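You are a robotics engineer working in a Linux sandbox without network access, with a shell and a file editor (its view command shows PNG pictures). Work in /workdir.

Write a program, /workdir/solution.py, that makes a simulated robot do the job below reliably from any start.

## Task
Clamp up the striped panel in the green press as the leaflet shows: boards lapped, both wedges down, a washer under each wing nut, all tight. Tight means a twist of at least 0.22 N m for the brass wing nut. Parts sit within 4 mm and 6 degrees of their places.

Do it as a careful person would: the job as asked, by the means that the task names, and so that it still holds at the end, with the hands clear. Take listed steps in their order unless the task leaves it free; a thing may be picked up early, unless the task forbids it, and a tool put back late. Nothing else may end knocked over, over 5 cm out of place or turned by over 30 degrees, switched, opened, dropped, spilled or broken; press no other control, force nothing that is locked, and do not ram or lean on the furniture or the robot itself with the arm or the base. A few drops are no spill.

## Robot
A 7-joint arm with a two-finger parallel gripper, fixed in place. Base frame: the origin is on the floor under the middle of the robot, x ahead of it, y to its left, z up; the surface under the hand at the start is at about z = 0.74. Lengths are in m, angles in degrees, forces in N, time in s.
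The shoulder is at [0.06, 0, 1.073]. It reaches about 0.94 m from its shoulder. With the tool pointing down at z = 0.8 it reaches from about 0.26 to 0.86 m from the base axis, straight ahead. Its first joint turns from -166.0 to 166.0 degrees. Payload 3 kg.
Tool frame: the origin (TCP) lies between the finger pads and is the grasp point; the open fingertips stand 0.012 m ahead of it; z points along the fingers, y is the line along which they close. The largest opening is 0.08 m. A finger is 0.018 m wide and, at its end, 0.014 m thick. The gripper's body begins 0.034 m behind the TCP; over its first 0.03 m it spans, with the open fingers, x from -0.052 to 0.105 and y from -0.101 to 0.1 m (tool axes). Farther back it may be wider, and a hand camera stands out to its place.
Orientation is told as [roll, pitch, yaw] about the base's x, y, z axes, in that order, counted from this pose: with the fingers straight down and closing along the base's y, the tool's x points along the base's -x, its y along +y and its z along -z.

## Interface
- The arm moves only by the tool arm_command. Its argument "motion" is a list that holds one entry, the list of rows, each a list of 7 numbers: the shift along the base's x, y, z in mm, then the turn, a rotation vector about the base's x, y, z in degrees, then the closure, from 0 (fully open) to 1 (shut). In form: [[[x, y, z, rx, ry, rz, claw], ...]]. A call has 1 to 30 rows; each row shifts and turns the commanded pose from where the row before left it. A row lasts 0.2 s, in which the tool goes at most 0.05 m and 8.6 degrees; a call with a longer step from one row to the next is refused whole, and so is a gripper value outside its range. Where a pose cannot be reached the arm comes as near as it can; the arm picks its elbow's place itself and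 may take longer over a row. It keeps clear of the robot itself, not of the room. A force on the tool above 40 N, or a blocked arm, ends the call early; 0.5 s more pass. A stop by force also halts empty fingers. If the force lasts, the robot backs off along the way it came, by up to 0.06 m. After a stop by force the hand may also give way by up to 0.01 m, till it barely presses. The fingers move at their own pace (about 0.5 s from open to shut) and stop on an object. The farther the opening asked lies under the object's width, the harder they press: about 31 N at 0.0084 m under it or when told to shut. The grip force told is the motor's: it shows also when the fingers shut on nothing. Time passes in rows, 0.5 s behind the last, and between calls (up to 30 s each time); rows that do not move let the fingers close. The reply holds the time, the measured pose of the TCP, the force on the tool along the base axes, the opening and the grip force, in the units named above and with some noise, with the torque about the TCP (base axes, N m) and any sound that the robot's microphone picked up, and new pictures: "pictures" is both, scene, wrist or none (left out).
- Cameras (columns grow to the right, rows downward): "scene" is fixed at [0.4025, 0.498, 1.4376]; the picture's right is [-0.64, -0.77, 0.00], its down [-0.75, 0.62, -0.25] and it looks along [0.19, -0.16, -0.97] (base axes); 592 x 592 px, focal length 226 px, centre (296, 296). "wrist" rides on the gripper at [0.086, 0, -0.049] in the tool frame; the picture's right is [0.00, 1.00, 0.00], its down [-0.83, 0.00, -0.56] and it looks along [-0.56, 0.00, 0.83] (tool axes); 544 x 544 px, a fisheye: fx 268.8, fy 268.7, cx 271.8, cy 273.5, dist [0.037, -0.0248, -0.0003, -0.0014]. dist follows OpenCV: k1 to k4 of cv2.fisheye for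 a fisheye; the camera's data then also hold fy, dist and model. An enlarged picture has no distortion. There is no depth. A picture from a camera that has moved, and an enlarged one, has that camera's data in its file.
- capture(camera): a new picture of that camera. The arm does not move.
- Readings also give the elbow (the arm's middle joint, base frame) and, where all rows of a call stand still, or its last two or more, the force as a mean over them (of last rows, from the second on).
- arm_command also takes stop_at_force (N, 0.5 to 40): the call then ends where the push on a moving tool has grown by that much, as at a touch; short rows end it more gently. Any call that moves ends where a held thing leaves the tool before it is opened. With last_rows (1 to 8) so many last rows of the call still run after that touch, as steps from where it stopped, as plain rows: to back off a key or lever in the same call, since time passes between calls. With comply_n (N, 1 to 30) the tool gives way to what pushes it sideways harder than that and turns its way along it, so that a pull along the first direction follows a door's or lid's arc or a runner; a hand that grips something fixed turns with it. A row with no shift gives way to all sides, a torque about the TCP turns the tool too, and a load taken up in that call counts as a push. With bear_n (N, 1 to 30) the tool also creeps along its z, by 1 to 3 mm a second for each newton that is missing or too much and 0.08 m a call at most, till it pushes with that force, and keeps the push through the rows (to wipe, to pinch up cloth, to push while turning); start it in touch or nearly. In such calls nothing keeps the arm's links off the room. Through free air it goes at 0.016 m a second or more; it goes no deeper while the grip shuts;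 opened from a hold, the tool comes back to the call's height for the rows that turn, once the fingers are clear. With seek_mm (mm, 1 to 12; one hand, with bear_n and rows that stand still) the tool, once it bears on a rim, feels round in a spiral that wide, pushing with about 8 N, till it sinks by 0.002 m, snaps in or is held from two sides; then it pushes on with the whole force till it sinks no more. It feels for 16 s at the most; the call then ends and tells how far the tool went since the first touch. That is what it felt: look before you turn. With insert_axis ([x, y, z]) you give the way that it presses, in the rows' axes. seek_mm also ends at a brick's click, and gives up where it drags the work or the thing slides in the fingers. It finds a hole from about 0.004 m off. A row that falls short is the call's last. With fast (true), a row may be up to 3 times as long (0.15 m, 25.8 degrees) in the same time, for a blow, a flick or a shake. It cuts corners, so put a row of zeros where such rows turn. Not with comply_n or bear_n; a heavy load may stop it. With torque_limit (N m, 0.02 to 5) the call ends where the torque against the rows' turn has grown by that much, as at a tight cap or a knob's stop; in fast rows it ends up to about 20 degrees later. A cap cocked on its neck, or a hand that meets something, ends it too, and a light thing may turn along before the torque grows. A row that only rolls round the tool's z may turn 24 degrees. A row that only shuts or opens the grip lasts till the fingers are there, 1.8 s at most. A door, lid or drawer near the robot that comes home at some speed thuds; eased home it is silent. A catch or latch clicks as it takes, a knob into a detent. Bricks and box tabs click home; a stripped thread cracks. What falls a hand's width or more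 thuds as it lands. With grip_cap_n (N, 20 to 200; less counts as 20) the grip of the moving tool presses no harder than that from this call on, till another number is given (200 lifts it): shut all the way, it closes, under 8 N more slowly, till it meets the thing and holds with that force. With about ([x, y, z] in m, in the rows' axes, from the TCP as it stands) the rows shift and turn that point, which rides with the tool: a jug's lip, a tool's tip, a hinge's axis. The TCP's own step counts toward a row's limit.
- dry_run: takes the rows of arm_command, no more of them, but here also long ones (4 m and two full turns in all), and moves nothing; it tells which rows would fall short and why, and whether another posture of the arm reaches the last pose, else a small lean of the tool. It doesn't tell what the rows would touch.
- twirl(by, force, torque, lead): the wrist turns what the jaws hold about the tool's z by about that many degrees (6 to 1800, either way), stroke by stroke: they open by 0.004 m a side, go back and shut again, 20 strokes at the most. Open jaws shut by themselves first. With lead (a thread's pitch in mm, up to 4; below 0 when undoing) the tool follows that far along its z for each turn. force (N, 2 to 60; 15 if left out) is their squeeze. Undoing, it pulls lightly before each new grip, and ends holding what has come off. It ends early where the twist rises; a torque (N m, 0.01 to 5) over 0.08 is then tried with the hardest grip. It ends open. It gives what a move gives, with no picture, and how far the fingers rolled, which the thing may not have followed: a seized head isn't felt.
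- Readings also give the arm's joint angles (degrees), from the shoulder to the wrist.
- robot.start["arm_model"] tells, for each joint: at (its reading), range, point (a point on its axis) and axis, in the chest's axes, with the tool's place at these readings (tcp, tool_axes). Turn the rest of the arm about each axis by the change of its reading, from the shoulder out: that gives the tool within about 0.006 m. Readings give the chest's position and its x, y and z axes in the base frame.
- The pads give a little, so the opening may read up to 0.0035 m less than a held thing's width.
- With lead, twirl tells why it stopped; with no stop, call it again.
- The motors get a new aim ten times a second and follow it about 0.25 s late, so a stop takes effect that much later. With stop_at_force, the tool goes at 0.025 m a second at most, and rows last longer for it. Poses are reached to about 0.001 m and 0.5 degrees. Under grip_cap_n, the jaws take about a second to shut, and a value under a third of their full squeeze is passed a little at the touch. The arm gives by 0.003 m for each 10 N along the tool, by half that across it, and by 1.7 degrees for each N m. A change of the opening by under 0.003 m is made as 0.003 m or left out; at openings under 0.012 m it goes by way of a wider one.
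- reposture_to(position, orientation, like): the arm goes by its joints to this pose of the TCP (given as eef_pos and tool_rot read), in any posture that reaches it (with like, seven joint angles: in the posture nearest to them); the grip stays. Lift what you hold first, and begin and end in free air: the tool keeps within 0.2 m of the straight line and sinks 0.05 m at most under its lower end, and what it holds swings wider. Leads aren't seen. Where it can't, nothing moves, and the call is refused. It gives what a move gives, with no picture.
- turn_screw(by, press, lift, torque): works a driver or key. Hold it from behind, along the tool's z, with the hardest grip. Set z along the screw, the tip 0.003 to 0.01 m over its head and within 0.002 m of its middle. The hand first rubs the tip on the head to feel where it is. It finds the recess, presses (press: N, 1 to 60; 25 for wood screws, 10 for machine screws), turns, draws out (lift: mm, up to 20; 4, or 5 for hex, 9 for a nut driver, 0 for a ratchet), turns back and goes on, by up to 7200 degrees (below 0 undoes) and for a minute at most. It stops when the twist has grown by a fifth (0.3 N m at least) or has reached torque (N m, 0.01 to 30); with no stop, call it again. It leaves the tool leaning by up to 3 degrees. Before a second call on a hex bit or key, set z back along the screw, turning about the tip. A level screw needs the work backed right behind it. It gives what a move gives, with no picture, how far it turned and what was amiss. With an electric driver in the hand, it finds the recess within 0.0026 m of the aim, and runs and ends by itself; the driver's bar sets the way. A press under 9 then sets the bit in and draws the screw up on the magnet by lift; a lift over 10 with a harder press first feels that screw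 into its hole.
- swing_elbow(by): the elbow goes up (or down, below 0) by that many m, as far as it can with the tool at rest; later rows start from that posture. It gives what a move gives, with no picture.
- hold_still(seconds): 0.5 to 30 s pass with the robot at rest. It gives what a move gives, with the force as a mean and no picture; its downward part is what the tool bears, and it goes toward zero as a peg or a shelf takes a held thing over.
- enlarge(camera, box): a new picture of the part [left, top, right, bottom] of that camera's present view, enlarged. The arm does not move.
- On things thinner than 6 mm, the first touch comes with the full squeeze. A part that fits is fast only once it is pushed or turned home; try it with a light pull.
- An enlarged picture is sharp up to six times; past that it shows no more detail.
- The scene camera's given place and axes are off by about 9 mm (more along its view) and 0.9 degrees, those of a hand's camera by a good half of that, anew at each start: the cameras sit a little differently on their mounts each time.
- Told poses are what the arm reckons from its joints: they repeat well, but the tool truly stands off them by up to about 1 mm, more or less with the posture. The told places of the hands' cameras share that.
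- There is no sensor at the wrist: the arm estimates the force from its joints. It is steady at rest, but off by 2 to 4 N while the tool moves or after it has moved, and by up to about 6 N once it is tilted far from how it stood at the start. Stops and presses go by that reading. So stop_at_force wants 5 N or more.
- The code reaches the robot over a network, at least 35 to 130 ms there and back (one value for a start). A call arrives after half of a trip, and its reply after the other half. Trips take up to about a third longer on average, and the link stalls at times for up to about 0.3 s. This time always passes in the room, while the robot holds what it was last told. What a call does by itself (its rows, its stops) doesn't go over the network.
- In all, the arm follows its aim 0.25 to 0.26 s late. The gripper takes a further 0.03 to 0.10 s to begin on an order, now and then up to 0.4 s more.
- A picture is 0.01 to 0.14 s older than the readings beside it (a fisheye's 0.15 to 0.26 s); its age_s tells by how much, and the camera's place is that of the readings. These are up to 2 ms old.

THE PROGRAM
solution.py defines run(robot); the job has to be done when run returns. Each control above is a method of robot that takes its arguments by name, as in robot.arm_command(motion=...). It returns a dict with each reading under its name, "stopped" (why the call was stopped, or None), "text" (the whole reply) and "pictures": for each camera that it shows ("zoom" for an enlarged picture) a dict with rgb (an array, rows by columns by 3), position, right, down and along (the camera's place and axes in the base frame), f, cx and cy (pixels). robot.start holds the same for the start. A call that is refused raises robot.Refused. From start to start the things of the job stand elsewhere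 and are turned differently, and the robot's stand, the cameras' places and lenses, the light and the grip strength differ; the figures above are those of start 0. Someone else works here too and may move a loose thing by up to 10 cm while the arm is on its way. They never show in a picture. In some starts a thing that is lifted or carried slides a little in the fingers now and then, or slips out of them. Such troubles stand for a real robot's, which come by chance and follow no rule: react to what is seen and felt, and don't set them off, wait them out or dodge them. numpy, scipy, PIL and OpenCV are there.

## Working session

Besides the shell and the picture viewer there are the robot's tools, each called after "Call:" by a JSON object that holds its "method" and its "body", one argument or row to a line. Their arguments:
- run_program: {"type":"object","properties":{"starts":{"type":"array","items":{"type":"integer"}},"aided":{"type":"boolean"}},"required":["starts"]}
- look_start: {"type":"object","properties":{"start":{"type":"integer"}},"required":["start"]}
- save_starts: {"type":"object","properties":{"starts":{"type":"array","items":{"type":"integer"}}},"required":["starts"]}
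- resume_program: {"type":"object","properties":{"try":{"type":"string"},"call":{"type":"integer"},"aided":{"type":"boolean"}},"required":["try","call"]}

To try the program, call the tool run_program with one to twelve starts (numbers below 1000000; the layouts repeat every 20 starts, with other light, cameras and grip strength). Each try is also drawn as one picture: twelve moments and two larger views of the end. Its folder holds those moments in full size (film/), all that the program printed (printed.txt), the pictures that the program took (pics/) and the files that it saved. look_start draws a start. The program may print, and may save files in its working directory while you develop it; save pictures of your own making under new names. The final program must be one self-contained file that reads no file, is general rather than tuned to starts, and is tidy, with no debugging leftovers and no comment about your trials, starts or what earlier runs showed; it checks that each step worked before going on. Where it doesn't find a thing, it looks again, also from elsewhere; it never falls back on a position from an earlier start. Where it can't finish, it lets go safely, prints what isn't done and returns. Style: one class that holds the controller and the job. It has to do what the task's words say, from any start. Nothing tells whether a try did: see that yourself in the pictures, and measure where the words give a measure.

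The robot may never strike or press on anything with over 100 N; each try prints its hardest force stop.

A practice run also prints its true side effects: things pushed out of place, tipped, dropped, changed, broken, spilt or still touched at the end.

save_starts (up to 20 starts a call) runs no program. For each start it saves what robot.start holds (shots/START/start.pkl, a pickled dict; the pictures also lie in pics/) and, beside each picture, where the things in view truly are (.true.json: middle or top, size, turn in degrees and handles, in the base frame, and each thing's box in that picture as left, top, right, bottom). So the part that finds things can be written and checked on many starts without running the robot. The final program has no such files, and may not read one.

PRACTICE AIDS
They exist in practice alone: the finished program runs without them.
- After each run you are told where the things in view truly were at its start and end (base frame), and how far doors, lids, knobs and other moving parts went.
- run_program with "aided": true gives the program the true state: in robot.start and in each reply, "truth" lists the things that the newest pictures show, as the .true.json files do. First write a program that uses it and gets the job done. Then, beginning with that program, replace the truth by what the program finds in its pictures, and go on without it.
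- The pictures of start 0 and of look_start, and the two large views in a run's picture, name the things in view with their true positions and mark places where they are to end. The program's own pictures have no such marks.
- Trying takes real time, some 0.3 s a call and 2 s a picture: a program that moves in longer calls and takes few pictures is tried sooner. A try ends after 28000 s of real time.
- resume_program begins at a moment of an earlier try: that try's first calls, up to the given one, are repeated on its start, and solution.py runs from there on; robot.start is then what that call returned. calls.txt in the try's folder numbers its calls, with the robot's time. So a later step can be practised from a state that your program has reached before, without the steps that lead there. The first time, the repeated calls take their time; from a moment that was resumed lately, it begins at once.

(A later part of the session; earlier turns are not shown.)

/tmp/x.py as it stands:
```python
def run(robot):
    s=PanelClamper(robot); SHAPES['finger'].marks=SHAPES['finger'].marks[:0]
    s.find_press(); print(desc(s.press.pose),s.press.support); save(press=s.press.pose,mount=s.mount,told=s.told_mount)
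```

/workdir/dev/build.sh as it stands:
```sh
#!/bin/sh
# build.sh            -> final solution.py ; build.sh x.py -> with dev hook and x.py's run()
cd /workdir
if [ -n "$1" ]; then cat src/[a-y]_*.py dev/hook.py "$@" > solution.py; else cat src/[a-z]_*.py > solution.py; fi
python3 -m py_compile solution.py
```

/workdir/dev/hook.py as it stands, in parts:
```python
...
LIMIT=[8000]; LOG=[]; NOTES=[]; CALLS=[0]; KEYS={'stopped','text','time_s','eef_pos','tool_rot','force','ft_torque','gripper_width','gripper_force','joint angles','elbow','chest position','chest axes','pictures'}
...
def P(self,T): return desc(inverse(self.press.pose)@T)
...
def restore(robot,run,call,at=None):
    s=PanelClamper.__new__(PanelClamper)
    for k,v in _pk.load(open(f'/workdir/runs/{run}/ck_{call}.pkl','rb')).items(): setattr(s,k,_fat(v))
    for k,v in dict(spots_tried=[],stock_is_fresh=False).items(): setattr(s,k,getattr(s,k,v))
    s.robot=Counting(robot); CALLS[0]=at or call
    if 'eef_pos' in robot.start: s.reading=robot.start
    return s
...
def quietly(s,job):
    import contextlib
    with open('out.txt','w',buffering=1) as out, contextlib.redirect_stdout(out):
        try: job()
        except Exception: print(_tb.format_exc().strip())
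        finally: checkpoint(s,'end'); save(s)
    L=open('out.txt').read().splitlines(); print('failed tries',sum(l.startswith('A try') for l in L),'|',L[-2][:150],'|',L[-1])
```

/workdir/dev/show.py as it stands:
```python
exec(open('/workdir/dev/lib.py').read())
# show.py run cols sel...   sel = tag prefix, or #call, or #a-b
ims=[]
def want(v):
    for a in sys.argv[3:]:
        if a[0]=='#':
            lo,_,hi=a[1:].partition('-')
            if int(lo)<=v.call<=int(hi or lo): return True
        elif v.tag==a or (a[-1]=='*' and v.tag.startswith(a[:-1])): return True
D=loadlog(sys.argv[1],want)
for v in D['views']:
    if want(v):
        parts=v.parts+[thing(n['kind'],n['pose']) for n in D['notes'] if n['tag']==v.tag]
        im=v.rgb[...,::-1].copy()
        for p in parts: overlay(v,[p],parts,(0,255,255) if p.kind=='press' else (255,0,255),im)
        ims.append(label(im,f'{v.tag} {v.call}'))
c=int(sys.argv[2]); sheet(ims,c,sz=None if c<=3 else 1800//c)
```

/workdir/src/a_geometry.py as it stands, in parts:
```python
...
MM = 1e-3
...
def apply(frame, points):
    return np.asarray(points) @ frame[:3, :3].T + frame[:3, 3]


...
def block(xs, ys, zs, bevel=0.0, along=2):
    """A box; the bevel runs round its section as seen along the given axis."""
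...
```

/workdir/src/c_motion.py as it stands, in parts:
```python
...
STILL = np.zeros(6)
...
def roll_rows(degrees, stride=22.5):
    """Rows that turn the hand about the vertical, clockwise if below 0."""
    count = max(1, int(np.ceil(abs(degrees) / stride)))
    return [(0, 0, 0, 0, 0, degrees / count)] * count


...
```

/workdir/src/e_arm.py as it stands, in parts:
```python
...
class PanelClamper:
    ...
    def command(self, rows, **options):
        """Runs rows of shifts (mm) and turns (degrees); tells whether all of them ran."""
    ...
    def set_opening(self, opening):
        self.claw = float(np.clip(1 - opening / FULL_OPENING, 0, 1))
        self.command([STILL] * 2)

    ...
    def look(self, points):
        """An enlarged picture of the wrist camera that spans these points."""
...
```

Call:
{"method": "resume_program", "body": {
  "try": "050_start179",
  "call": 1183
}}

```text
start 179: the program ran to its end; ended at 1757 s after 7 calls; force stops 0; side effects: none; picture: runs/051_start179/film.png
truly, at the start (base frame, m): walnut edge board middle [0.458, 0.429, 0.755], turned -77.0 degrees; pale lapped board middle [0.415, 0.616, 0.755], turned -77.0 degrees; walnut lapped board middle [0.236, 0.513, 0.755], turned 13.0 degrees; pale lapped board middle [0.492, 0.509, 0.755], turned -74.0 degrees; walnut lapped board middle [0.429, 0.554, 0.755], turned -77.0 degrees; pale edge board middle [0.304, 0.528, 0.755], turned 13.0 degrees; beech wedge middle [0.334, 0.341, 0.755], turned 34.0 degrees; beech wedge middle [0.411, 0.361, 0.766], turned 27.0 degrees; oak caul middle [0.441, -0.04, 0.756], turned 5.0 degrees; thick washer middle [0.479, -0.244, 0.758], turned -85.0 degrees; oak caul middle [0.445, -0.088, 0.756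], turned 5.0 degrees; thick washer middle [0.518, -0.241, 0.758], turned -85.0 degrees; oak caul middle [0.449, -0.136, 0.756], turned 5.0 degrees; thick washer middle [0.557, -0.237, 0.758], turned -85.0 degrees; oak caul middle [0.453, -0.184, 0.756], turned 5.0 degrees; thick washer middle [0.597, -0.234, 0.758], turned -85.0 degrees
truly, at the end (base frame, m): walnut edge board middle [0.41, 0.248, 0.783], turned -83.0 degrees; pale lapped board middle [0.42, 0.159, 0.783], turned -83.0 degrees; walnut lapped board middle [0.424, 0.13, 0.783], turned -83.0 degrees; pale lapped board middle [0.414, 0.219, 0.783], turned -83.0 degrees; walnut lapped board middle [0.417, 0.189, 0.783], turned -83.0 degrees; pale edge board middle [0.427, 0.099, 0.783], turned -84.0 degrees; beech wedge middle [0.408, 0.067, 0.786], turned -83.0 degrees; beech wedge middle [0.452, 0.072, 0.786], turned -84.0 degrees; oak caul middle [0.363, 0.159, 0.798], turned 97.0 degrees; thick washer middle [0.489, 0.04, 0.808], turned -61.0 degrees; oak caul middle [0.363, 0.159, 0.768], turned 97.0 degrees; thick washer middle [0.349, 0.291, 0.808], turned 108.0 degrees; oak caul middle [0.475, 0.172, 0.798], turned 96.0 degrees; thick washer middle [0.379, 0.029, 0.808], turned -62.0 degrees; oak caul middle [0.475, 0.172, 0.768], turned 96.0 degrees; thick washer middle [0.46, 0.303, 0.808], turned -61.0 degrees
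failed tries 0 | open50 [-131.54  -53.86   76.43] [179.7   0.7 -97.2] [ 2.4  0.  -1. ] [ 0.08  0.26 -0.03] open 50.3  | == call 1190 t=1757 cpu=3 real=3249 end
```

```bash
cd /workdir && cut -c1-260 runs/051_start179/out.txt; cut -c1-200 /tmp/plans50.txt; python3 dev/show.py 051_start179 4 '#1183-1200'
```

```text
in [-131.27  -55.09   73.33] [179.7   0.6  82.8] [ 1.3 -0.3 -8.5] [-0.04  0.04  0.36] open 17.3 
turned [-131.72  -53.64   77.43] [179.7   0.7 -97.5] [ 3.5 -1.3  2.7] [-0.02  0.15  0.24] open 17.3 
time_s: 1754.4
eef_pos: [0.3514, 0.2912, 0.8369]
tool_rot: [0.3, -0.7, -1.4]
force: [3.5, -1.3, 2.7]
ft_torque: [-0.02, 0.15, 0.24]
gripper_width: 0.0173
gripper_force: 18.1
joint angles: [58.3, 6.5, -12.4, 154.4, 3.5, 18.6, 44.0]
elbow: [0.1361, 0.0891, 1.3779]
joints allow a turn about the tool's z of: [80.0, -260.0]
chest position: [0.0, 0.0, 1.073]
chest axes: [[1.0, 0.0, 0.0], [0.0, 1.0, 0.0], [0.0, 0.0, 1.0]]
open24 [-131.44  -53.87   76.34] [179.7   0.7 -97.2] [ 2.4  0.1 -1. ] [ 0.07  0.26 -0.03] open 24.1 
open50 [-131.54  -53.86   76.43] [179.7   0.7 -97.2] [ 2.4  0.  -1. ] [ 0.08  0.26 -0.03] open 50.3 
== call 1190 t=1757 cpu=3 real=3249 end
60 c16 c16 f[c6 r0.8 l0 t0 d0]3 l7 l7 l7 l7 l7 w w c c w2 w2 w2 w2 n n n n 21s
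65 c16 c16 f3 l7 l7 l[c6 r1.2 l1 t0 d0]7 l[c9 r2.9 l22 t0 d0]7 l7 w w c c w2 w2 w2 w2 n n n n 19s
66 c16 c16 f[c6 r0.8 l0 t0 d0]3 l7 l7 l7 l7 l7 w w[c5 r0.4 l13 t0 d0] c c w2 w2 w2 w2 n n n n[c63 r2.2 l15 t123 d1][c23 r3.0 l37 t30 d5] 44s
67 c16 c16 f[c6 r0.8 l1 t0 d0]3 l7 l7 l7 l7 l7 w w[c6 r1.5 l4 t0 d0] c c[c8 r0.0 l1 t0 d0] w2 w2 w2 w2 n n n n 28s
70 c16 c16 f[c6 r0.8 l1 t0 d0]3 l7 l7 l[c12 r1.1 l4 t0 d13]7 l7 l7 w w c c w2 w2 w2 w2 n n n n 25s
71 c16 c16 f3 l7 l7 l[c7 r1.1 l1 t0 d0]7 l7 l7 w w c c[c7 r0.0 l0 t0 d0] w2 w2 w2 w2 n n n n[c3 r0.0 l0 t0 d0] 29s
73 c16 c16 f3 l7 l7 l7 l7 l7 w[c7 r1.7 l50 t0 d0] w[c22 r0.9 l16 t4 d6] c c[c6 r0.0 l1 t0 d0] w2 w2 w2 w2 n n n[c58 r0.2 l1 t124 d0][c26 r3.3 l43 t42 d1] n[c58 r0.2 l1 t124 d0][c27 r2.4 l25 t42 d6] 66
74 c16 c16 f[c5 r0.8 l0 t0 d0]3 l7 l7 l7 l7 l7 w w c c[c6 r0.0 l0 t0 d0] w2 w2 w2 w2 n n n n[c3 r0.0 l0 t0 d0] 26s
75 c16 c16 f3 l7 l7 l7 l7 l7 w w[c20 r1.7 l26 t0 d0] c cr2.0 w2 w2 w2 w2 n n n n 20s
76 c16 c16 f3 l7 l7 l[c10 r0.8 l25 t2 d0]7 l7 l7 w w[c8 r1.7 l50 t0 d0] c c[c8 r0.0 l1 t0 d0] w2 w2 w2 w2 n n n n[c59 r0.6 l1 t124 d0][c26 r2.6 l28 t40 d4] 40s
78 c16 c16 f3 l7 l7 l7 l7 l7 w w c c[c8 r0.7 l0 t0 d0] w2 w2 w2 w2 n n n n 15s
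79 c16 c16 f3 l7 l7 l7 l7 l7 w w[c66 r1.2 l32 t89 d0][c6 r0.8 l25 t0 d0] c c[c8 r0.0 l1 t0 d0] w2 w2 w2 w2 n n n n[c3 r0.0 l0 t0 d0] 25s
```

View /tmp/a.png

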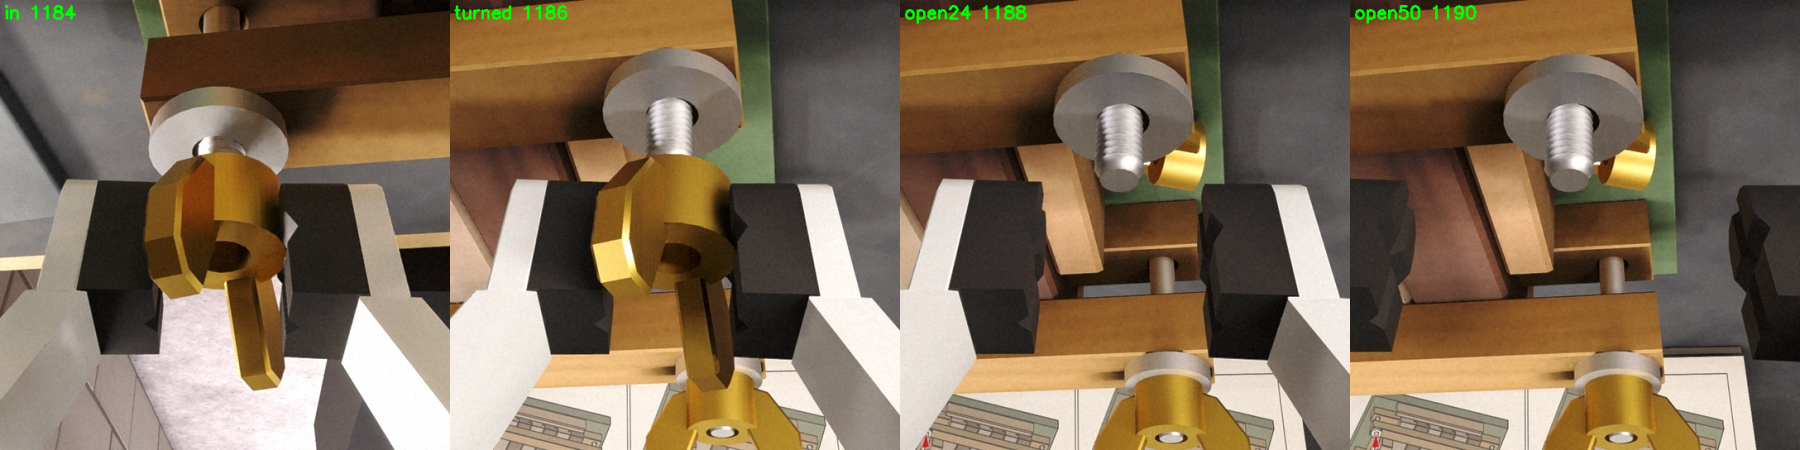

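```bash
cd /workdir && cat > /tmp/r179h.py <<'E'
def run(robot):
    s=restore(robot,'050_start179',1136,1183); s.claw=1.0
    def tell(t):
        print(t,P(s,s.tool),np.array(s.reading['force']),np.array(s.reading['ft_torque']),'open %.1f'%(s.opening*1e3),s.reading.get('sound',''))
    def pic(t):
        tell(t); s.tag=t; s.look(apply(s.tool,block((-22,22),(-22,22),(-8,30))*MM))
    def dz(mm,t): s.command([(0,0,mm,0,0,0),STILL]); tell(t)
    LIMIT[0]=4000; quietly(s,lambda:job(s,tell,pic,dz))
E
cat > /tmp/j.py <<'E'
def job(s,tell,pic,dz):
    tell('in'); dz(-(5-s.reading['force'][2])*.3,'borne')
    s.command(roll_rows(-180,22.5),torque_limit=.5); pic('turned')
    dz(1.5,'up1.5'); dz(1.2,'up2.7'); dz(1.2,'up3.9'); dz(1.2,'up5.1'); pic('pulled'); dz(-3.6,'back')
    s.set_opening(.05); pic('open50')
E
sh dev/build.sh /tmp/r179h.py /tmp/j.py
```

```text
(no output)
```

Call:
{"method": "resume_program", "body": {
  "try": "050_start179",
  "call": 1183
}}

```text
start 179: the program ran to its end; ended at 1763 s after 11 calls; force stops 0; side effects: none; picture: runs/052_start179/film.png
truly, at the start (base frame, m): walnut edge board middle [0.458, 0.429, 0.755], turned -77.0 degrees; pale lapped board middle [0.415, 0.616, 0.755], turned -77.0 degrees; walnut lapped board middle [0.236, 0.513, 0.755], turned 13.0 degrees; pale lapped board middle [0.492, 0.509, 0.755], turned -74.0 degrees; walnut lapped board middle [0.429, 0.554, 0.755], turned -77.0 degrees; pale edge board middle [0.304, 0.528, 0.755], turned 13.0 degrees; beech wedge middle [0.334, 0.341, 0.755], turned 34.0 degrees; beech wedge middle [0.411, 0.361, 0.766], turned 27.0 degrees; oak caul middle [0.441, -0.04, 0.756], turned 5.0 degrees; thick washer middle [0.479, -0.244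, 0.758], turned -85.0 degrees; oak caul middle [0.445, -0.088, 0.756], turned 5.0 degrees; thick washer middle [0.518, -0.241, 0.758], turned -85.0 degrees; oak caul middle [0.449, -0.136, 0.756], turned 5.0 degrees; thick washer middle [0.557, -0.237, 0.758], turned -85.0 degrees; oak caul middle [0.453, -0.184, 0.756], turned 5.0 degrees; thick washer middle [0.597, -0.234, 0.758], turned -85.0 degrees
truly, at the end (base frame, m): walnut edge board middle [0.413, 0.248, 0.783], turned -84.0 degrees; pale lapped board middle [0.422, 0.159, 0.783], turned -84.0 degrees; walnut lapped board middle [0.425, 0.13, 0.783], turned -84.0 degrees; pale lapped board middle [0.416, 0.219, 0.783], turned -84.0 degrees; walnut lapped board middle [0.419, 0.189, 0.783], turned -84.0 degrees; pale edge board middle [0.428, 0.099, 0.783], turned -84.0 degrees; beech wedge middle [0.409, 0.067, 0.786], turned -84.0 degrees; beech wedge middle [0.452, 0.072, 0.786], turned -84.0 degrees; oak caul middle [0.365, 0.16, 0.798], turned 96.0 degrees; thick washer middle [0.49, 0.04, 0.808], turned -62.0 degrees; oak caul middle [0.365, 0.16, 0.768], turned 96.0 degrees; thick washer middle [0.351, 0.292, 0.808], turned 107.0 degrees; oak caul middle [0.476, 0.172, 0.798], turned 96.0 degrees; thick washer middle [0.379, 0.029, 0.808], turned -63.0 degrees; oak caul middle [0.476, 0.172, 0.768], turned 96.0 degrees; thick washer middle [0.464, 0.303, 0.808], turned -62.0 degrees
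failed tries 0 | open50 [-132.43  -55.57   72.33] [-180.     0.4  -97. ] [ 1.  -0.7 -0.3] [0.15 0.01 0.29] open 50.3  | == call 1194 t=1762 cpu=1 real=106 end
```

```bash
cd /workdir && cut -c1-200 runs/052_start179/out.txt; python3 dev/show.py 052_start179 4 '#1183-1200'
```

```text
in [-131.27  -55.09   73.33] [179.7   0.6  82.8] [ 1.3 -0.3 -8.5] [-0.04  0.04  0.36] open 17.3 
borne [-131.83  -53.73   76.73] [179.7   0.5  82.8] [-1.4 -2.3  7. ] [-0.19 -0.1   0.09] open 17.3 
turned [-132.7   -56.25   72.33] [179.9   0.4 -97. ] [-5.4  2.2  0.2] [ 0.04 -0.1   0.25] open 17.3 
up1.5 [-132.68  -56.05   72.43] [179.9   0.4 -97. ] [-3.7  2.7 -5.7] [ 0.05 -0.11  0.27] open 17.3 
up2.7 [-132.8   -55.33   72.43] [-180.     0.4  -97. ] [-1.8  3.3 -8.6] [ 0.04 -0.09  0.25] open 17.3 
up3.9 [-132.46  -54.97   73.13] [-180.     0.4  -97. ] [-1.8  3.7 -9.7] [ 0.11 -0.11  0.26] open 17.3 
up5.1 [-132.    -55.32   74.03] [179.9   0.4 -97. ] [ -0.9   2.8 -10.6] [ 0.06 -0.08  0.25] open 17.3 
pulled [-132.    -55.32   74.03] [179.9   0.4 -97. ] [ -0.9   2.8 -10.6] [ 0.06 -0.08  0.25] open 17.3 
back [-132.42  -55.47   72.33] [-180.     0.4  -97. ] [-1.4  1.6 -6.2] [0.14 0.08 0.3 ] open 17.3 
open50 [-132.43  -55.57   72.33] [-180.     0.4  -97. ] [ 1.  -0.7 -0.3] [0.15 0.01 0.29] open 50.3 
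== call 1194 t=1762 cpu=1 real=106 end
```

View /tmp/a.png

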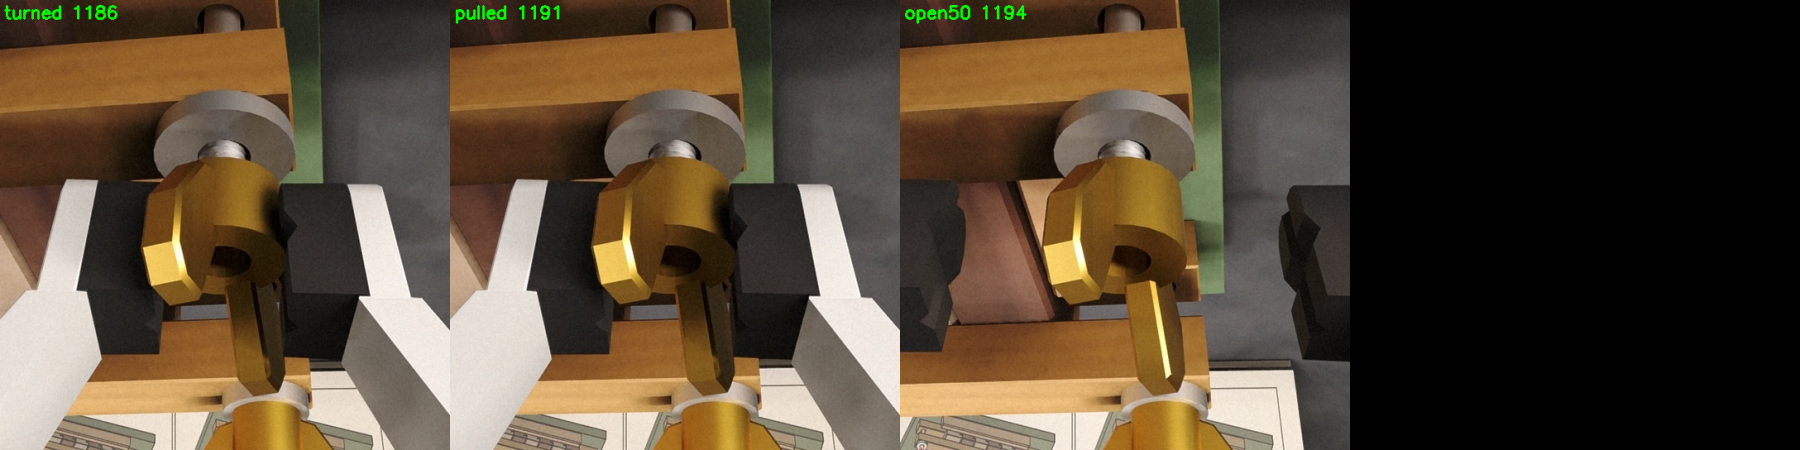

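```bash
cd /workdir && ls src dev | head -100 && cat dev/build.sh
```

```text
dev:
after.sh
again.py
air.py
aside.py
build.sh
cal.pkl
cal.py
cmp.py
collect.py
cross.py
data.py
dr.sh
drops.py
ed.py
ends.py
fails.sh
full.py
hook.py
ident.py
ident2.py
lib.py
lies.py
m.sh
mats.py
meas.py
mk.py
mont.py
notch.py
nuts.py
nutslip.py
off.py
pic.py
placed.py
plans.py
pushwhy.py
ready.py
seg.sh
show.py
slide.py
smoke.py
src10
src11
src12
src13
src4
src5
src6
src7
src8
src9
tell.py
torq.py
verify.py
wash.py
why.py
xlib.py

src:
a_geometry.py
b_vision.py
c_motion.py
d_find.py
e_arm.py
f_stock.py
g_handle.py
h_job.py
z_run.py
#!/bin/sh
# build.sh            -> final solution.py ; build.sh x.py -> with dev hook and x.py's run()
cd /workdir
if [ -n "$1" ]; then cat src/[a-y]_*.py dev/hook.py "$@" > solution.py; else cat src/[a-z]_*.py > solution.py; fi
python3 -m py_compile solution.py
```

```bash
cd /workdir && cat src/h_job.py src/z_run.py
```

```text
    # ------------------------------------------------------------ the panel and the wedges

    def lay_cauls(self, height):
        for y in (56, -56):
            self.install(order("caul", 0, y, height), self.put)

    def close_panel(self):
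        """Pushes the boards that are in the press together, against the fence."""
        boards = [part for part in self.placed if family_of(part.kind) == "board"]
        places = FIRST_BOARD_X + BOARD_PITCH * np.arange(len(boards))
        free = boards[-1].seat[0, 3] / MM + 38
        self.set_opening(0)
        self.travel(self.hand_at(free, 0, 55))
        self.lower(self.hand_at(free, 0, 30.5))
        self.move(self.hand_at(places[-1] + 29.5, 0, 30.5), stride=1.2, rest=2, stop_at_force=10)
        self.move(self.hand_at(free, 0, 30.5), self.hand_at(free, 0, 60), self.hand_at(places[-1], -10, 85),
                  stride=10, rest=2)
        for board, x in zip(boards, places):
            board.seat = pose((x * MM, *board.seat[1:3, 3]))
        self.placed.remove(boards[-1])
        closed = self.see_placed(boards[-1], boards[-1].seat)
        self.count_in(boards[-1])
        if not closed:
            raise Mishap("the boards did not close up")

    def lay_panel(self):
        x = FIRST_BOARD_X
        for index, (kind, walnut) in enumerate(PANEL):
            if kind == "last board" or x > FIRST_BOARD_X + BOARD_PITCH * index + 6:
                self.persist("boards", self.close_panel)
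                x = self.placed[-1].seat[0, 3] / MM + BOARD_PITCH
            board = self.install(order(kind, x + BOARD_GAP, 0, 23.3, (0,), 9, walnut), self.put)
            x = max(board.seat[0, 3] / MM + 40 * abs(board.seat[1, 0]), x + BOARD_GAP / 2) + BOARD_PITCH

    def put_wedge(self, seat, most_drop):
        part = self.held
        self.insert(seat, most_drop, force=20, short=15 * MM)
        seat = shifted(seat, UP * ((self.tool @ part.in_hand)[2, 3] - (self.press.pose @ seat)[2, 3]))
        self.let_go()
        part.pose = self.press.pose @ seat
        return part

    def press_wedge(self, wedge):
        """Presses a wedge down with the shut fingers, which also measure how far down it is."""
        x, y, z = wedge.seat[:3, 3] / MM
        self.set_opening(0)
        self.travel(self.hand_at(x, y, z + 48))
        for past in (5, 8, 10, 11):
            self.move(self.hand_at(x, y, WEDGE_DOWN - past), stride=1.5, rest=2)
            proud = apply(inverse(self.press.pose), self.tool[:3, 3])[2] / MM - WEDGE_DOWN
            self.move(shifted(self.tool, (past + proud + 4) * MM * UP), stride=10, rest=1)
            if proud < 1:
                break
        wedge.seat[2, 3] = (26.5 + max(proud, 0)) * MM
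        wedge.pose = self.press.pose @ wedge.seat
        if abs(proud) > 3:
            raise Mishap("a wedge is not down in its slot")

    def set_wedges(self):
        wedges = []
        for y in (22, -22):
            wedges.append(self.install(order("wedge", 97.4, y, 30, most_drop=8), self.put_wedge))
            self.persist("wedge", self.press_wedge, wedges[-1])
        for wedge in wedges:
            self.persist("wedge", self.press_wedge, wedge)

    # ------------------------------------------------------------ the washers and the nuts

    def lay_washers(self):
        for x, y, _ in STUDS / MM:
            self.install(order("washer", x, y, 48.4, range(0, 360, 15), 8), self.put)

    @property
    def holds_hub(self):
        return 0.014 < self.opening < 0.021

    def hand_on(self, nut, yaw, rise=0.0):
        return pose(nut.pose[:3, 3] + UP * (NUT_GRIP + rise), tool_axes(yaw))

    def stroke_start(self, nut):
        """The yaw at which the fingers meet the flats of a nut's hub with room for a stroke."""
        least = heading(nut.pose[:3, 3]) + STROKE_END + 45
        return least + (heading(nut.pose[:3, 0]) - NUT_FLATS - least) % 180

    def come_to_nut(self, nut):
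        """Brings the open fingers round a nut that stands on its stud, unless they are there."""
        if np.linalg.norm((self.tool - self.hand_on(nut, 0))[:3, 3]) < 8 * MM:
            return
        self.move(shifted(self.tool, 0.03 * UP), stride=12)
        self.lift_elbow()
        self.set_opening(0.03)
        yaw = self.stroke_start(nut)
        self.travel(self.hand_on(nut, yaw, 0.03), rest=2)
        self.follow_press(self.look(apply(self.tool, block((-60, 90), (-80, 80), (45, 80)) * MM)))
        self.see_nut(nut)
        yaw += wrapped(self.stroke_start(nut) - yaw, 180)
        self.move(self.hand_on(nut, yaw, 0.025))
        if not self.lower(self.hand_on(nut, yaw, 3 * MM)):
            raise Mishap("the fingers did not get round a nut")
        self.set_opening(NUT_SWEEP)

    def grip_nut(self, nut):
        """Winds the open fingers back round a nut and shuts them on its hub."""
        start = self.stroke_start(nut)
        self.command([(0, 0, 3, 0, 0, 0), *roll_rows(start - lean_and_yaw(self.tool)[1])])
        self.move(self.hand_on(nut, start))
        self.settle(self.hand_on(nut, start), 1.2 * MM)
        self.set_opening(0)
        if not self.holds_hub:
            raise Mishap("the fingers did not close on a nut's hub")

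    def stroke(self, nut, degrees, torque, stride=22.5):
        """Screws the gripped nut on and lets go of it; tells how far it went and whether a torque ended that."""
        start = lean_and_yaw(self.tool)[1]
        degrees = min(degrees, start - heading(self.tool[:3, 3]) - STROKE_END)
        self.command(roll_rows(-degrees, stride), torque_limit=torque)
        resisted, yaw = "torque" in (self.reading["stopped"] or ""), lean_and_yaw(self.tool)[1]
        self.set_opening(NUT_SWEEP)
        nut.pose = pose(nut.pose[:3, 3] - UP * THREAD_PITCH * (start - yaw) / 360, turn(UP, yaw + NUT_FLATS))
        nut.seat = inverse(self.press.pose) @ nut.pose
        return start - yaw, resisted

    def see_nut(self, nut):
        """Finds a nut on its stud and its gap to the washer, and follows the press if that was dragged."""
        view = self.look(nut.pose[:3, 3] + block((-24, 24), (-24, 24), (-18, 18)) * MM)
        under = min((part for part in self.placed if part.kind == "washer"), key=lambda part: distance(part, nut))
        seen, washer = nut_over_washer(nut, under.pose[2, 3], view)
        if seen.support < 0.28 or washer.support < 0.2 or seen.support + washer.support < 0.72:
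            raise Mishap("a nut is not seen on its stud")
        nut.gap = (seen.pose - washer.pose)[2, 3] - NUT_OVER_WASHER
        stud = np.copysign(STUDS[0, :2], under.seat[:2, 3])
        yaw = heading((inverse(self.press.pose) @ seen.pose)[:3, 0])
        nut.seat = pose((*stud, under.seat[2, 3] + NUT_OVER_WASHER + nut.gap), turn(UP, yaw))
        off = (seen.pose - self.press.pose @ nut.seat)[:3, 3] * (1, 1, 0)
        dragged = unit(off) * max(0.0, np.linalg.norm(off) - 1.2 * MM)
        self.shift_press(thing("press", shifted(self.press.pose, dragged)))
        nut.pose = self.press.pose @ nut.seat

    def put_nut(self, seat, most_drop):
        """Sets the held nut on its stud and, unless it has slid in the fingers, gives it half a turn."""
        nut = self.held
        self.insert(shifted(seat, -1.5 * MM * UP), most_drop, short=3.5 * MM)
        nut.pose = self.press.pose @ seat
        if lean_of(self.tool) < 1.4 and np.linalg.norm(nut.in_hand[:2, 3]) < 2 * MM and self.holds_hub:
            self.held = None
            self.stroke(nut, 180, NUT_TORQUES[0])
        else:
            self.let_go()
        self.see_nut(nut)
        return nut

    def start_nut(self, nut):
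        """Bears on a nut and turns it till its thread has taken, unless it rides up on the stud."""
        self.come_to_nut(nut)
        for strokes in count():
            if nut.gap < NUT_STARTED:
                return
            if strokes == 8 or (strokes and nut.gap > NUT_COCKED):
                raise Mishap("a nut's thread does not take")
            self.grip_nut(nut)
            self.move(shifted(self.tool, -1.5 * MM * UP))
            self.stroke(nut, 180, NUT_TORQUES[0])
            self.see_nut(nut)

    def run_down(self, nut):
        """Screws a nut down till it nearly meets its washer."""
        self.start_nut(nut)
        for _ in range(8):
            if nut.gap < NUT_GAP + 0.25 * MM:
                return
            degrees = min((nut.gap - NUT_GAP) / THREAD_PITCH * 360, 900)
            while degrees > 30:
                self.grip_nut(nut)
                turned, resisted = self.stroke(nut, degrees, NUT_TORQUES[0])
                degrees = 0 if resisted else degrees - max(turned, 30)
            self.see_nut(nut)
        raise Mishap("a nut does not run down its stud")

    def tighten(self, nut, torque):
        self.come_to_nut(nut)
        for _ in range(8):
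            self.grip_nut(nut)
            _, resisted = self.stroke(nut, 180, torque, stride=6)
            self.see_nut(nut)
            if resisted and nut.gap < 0.8 * MM:
                return
        raise Mishap("a nut does not come tight")

    def screw_nuts(self):
        nuts = []
        for x, y, _ in STUDS / MM:
            nuts.append(self.install(order("nut", x, y, 63.1, range(0, 360, 15), 0), self.put_nut, self.start_nut))
            self.persist("nut", self.run_down, nuts[-1])
        for torque, nut in product(NUT_TORQUES, nuts):
            self.persist("nut", self.tighten, nut, torque)

    # ------------------------------------------------------------ the job

    def get_ready(self):
        self.find_press()
        self.locate_leaflet()
        self.take_stock()
        self.furniture += [thing("washer bar", pose((*part.pose[:2, 3], WASHER_BAR_Z), mat.pose[:3, :3]))
                           for part, mat in product(self.loose, self.mats)
                           if part.kind == "washer" and lowest(part) > MAT_Z + 4 * MM and distance(part, mat) < 0.25]

    def stand_clear(self):
        with suppress(Mishap, self.robot.Refused):
            self.free_hand()
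        if self.press:
            with suppress(Mishap, self.robot.Refused):
                self.travel(self.hand_at(0, 0, 250))

    def steps(self):
        return [("finding the press and the parts", self.get_ready),
                ("the lower cauls", lambda: self.lay_cauls(8.3)),
                ("the boards", self.lay_panel),
                ("the wedges", self.set_wedges),
                ("the upper cauls", lambda: self.lay_cauls(38.3)),
                ("the washers", self.lay_washers),
                ("the wing nuts", self.screw_nuts)]

    def work(self):
        steps = self.steps()
        try:
            while steps:
                steps[0][1]()
                steps.pop(0)
            print("The panel is clamped up.")
        except (Mishap, self.robot.Refused) as trouble:
            print(f"Stopped because {trouble}. Not done: {', '.join(name for name, _ in steps)}.")
        self.stand_clear()


def run(robot):
    PanelClamper(robot).work()
```

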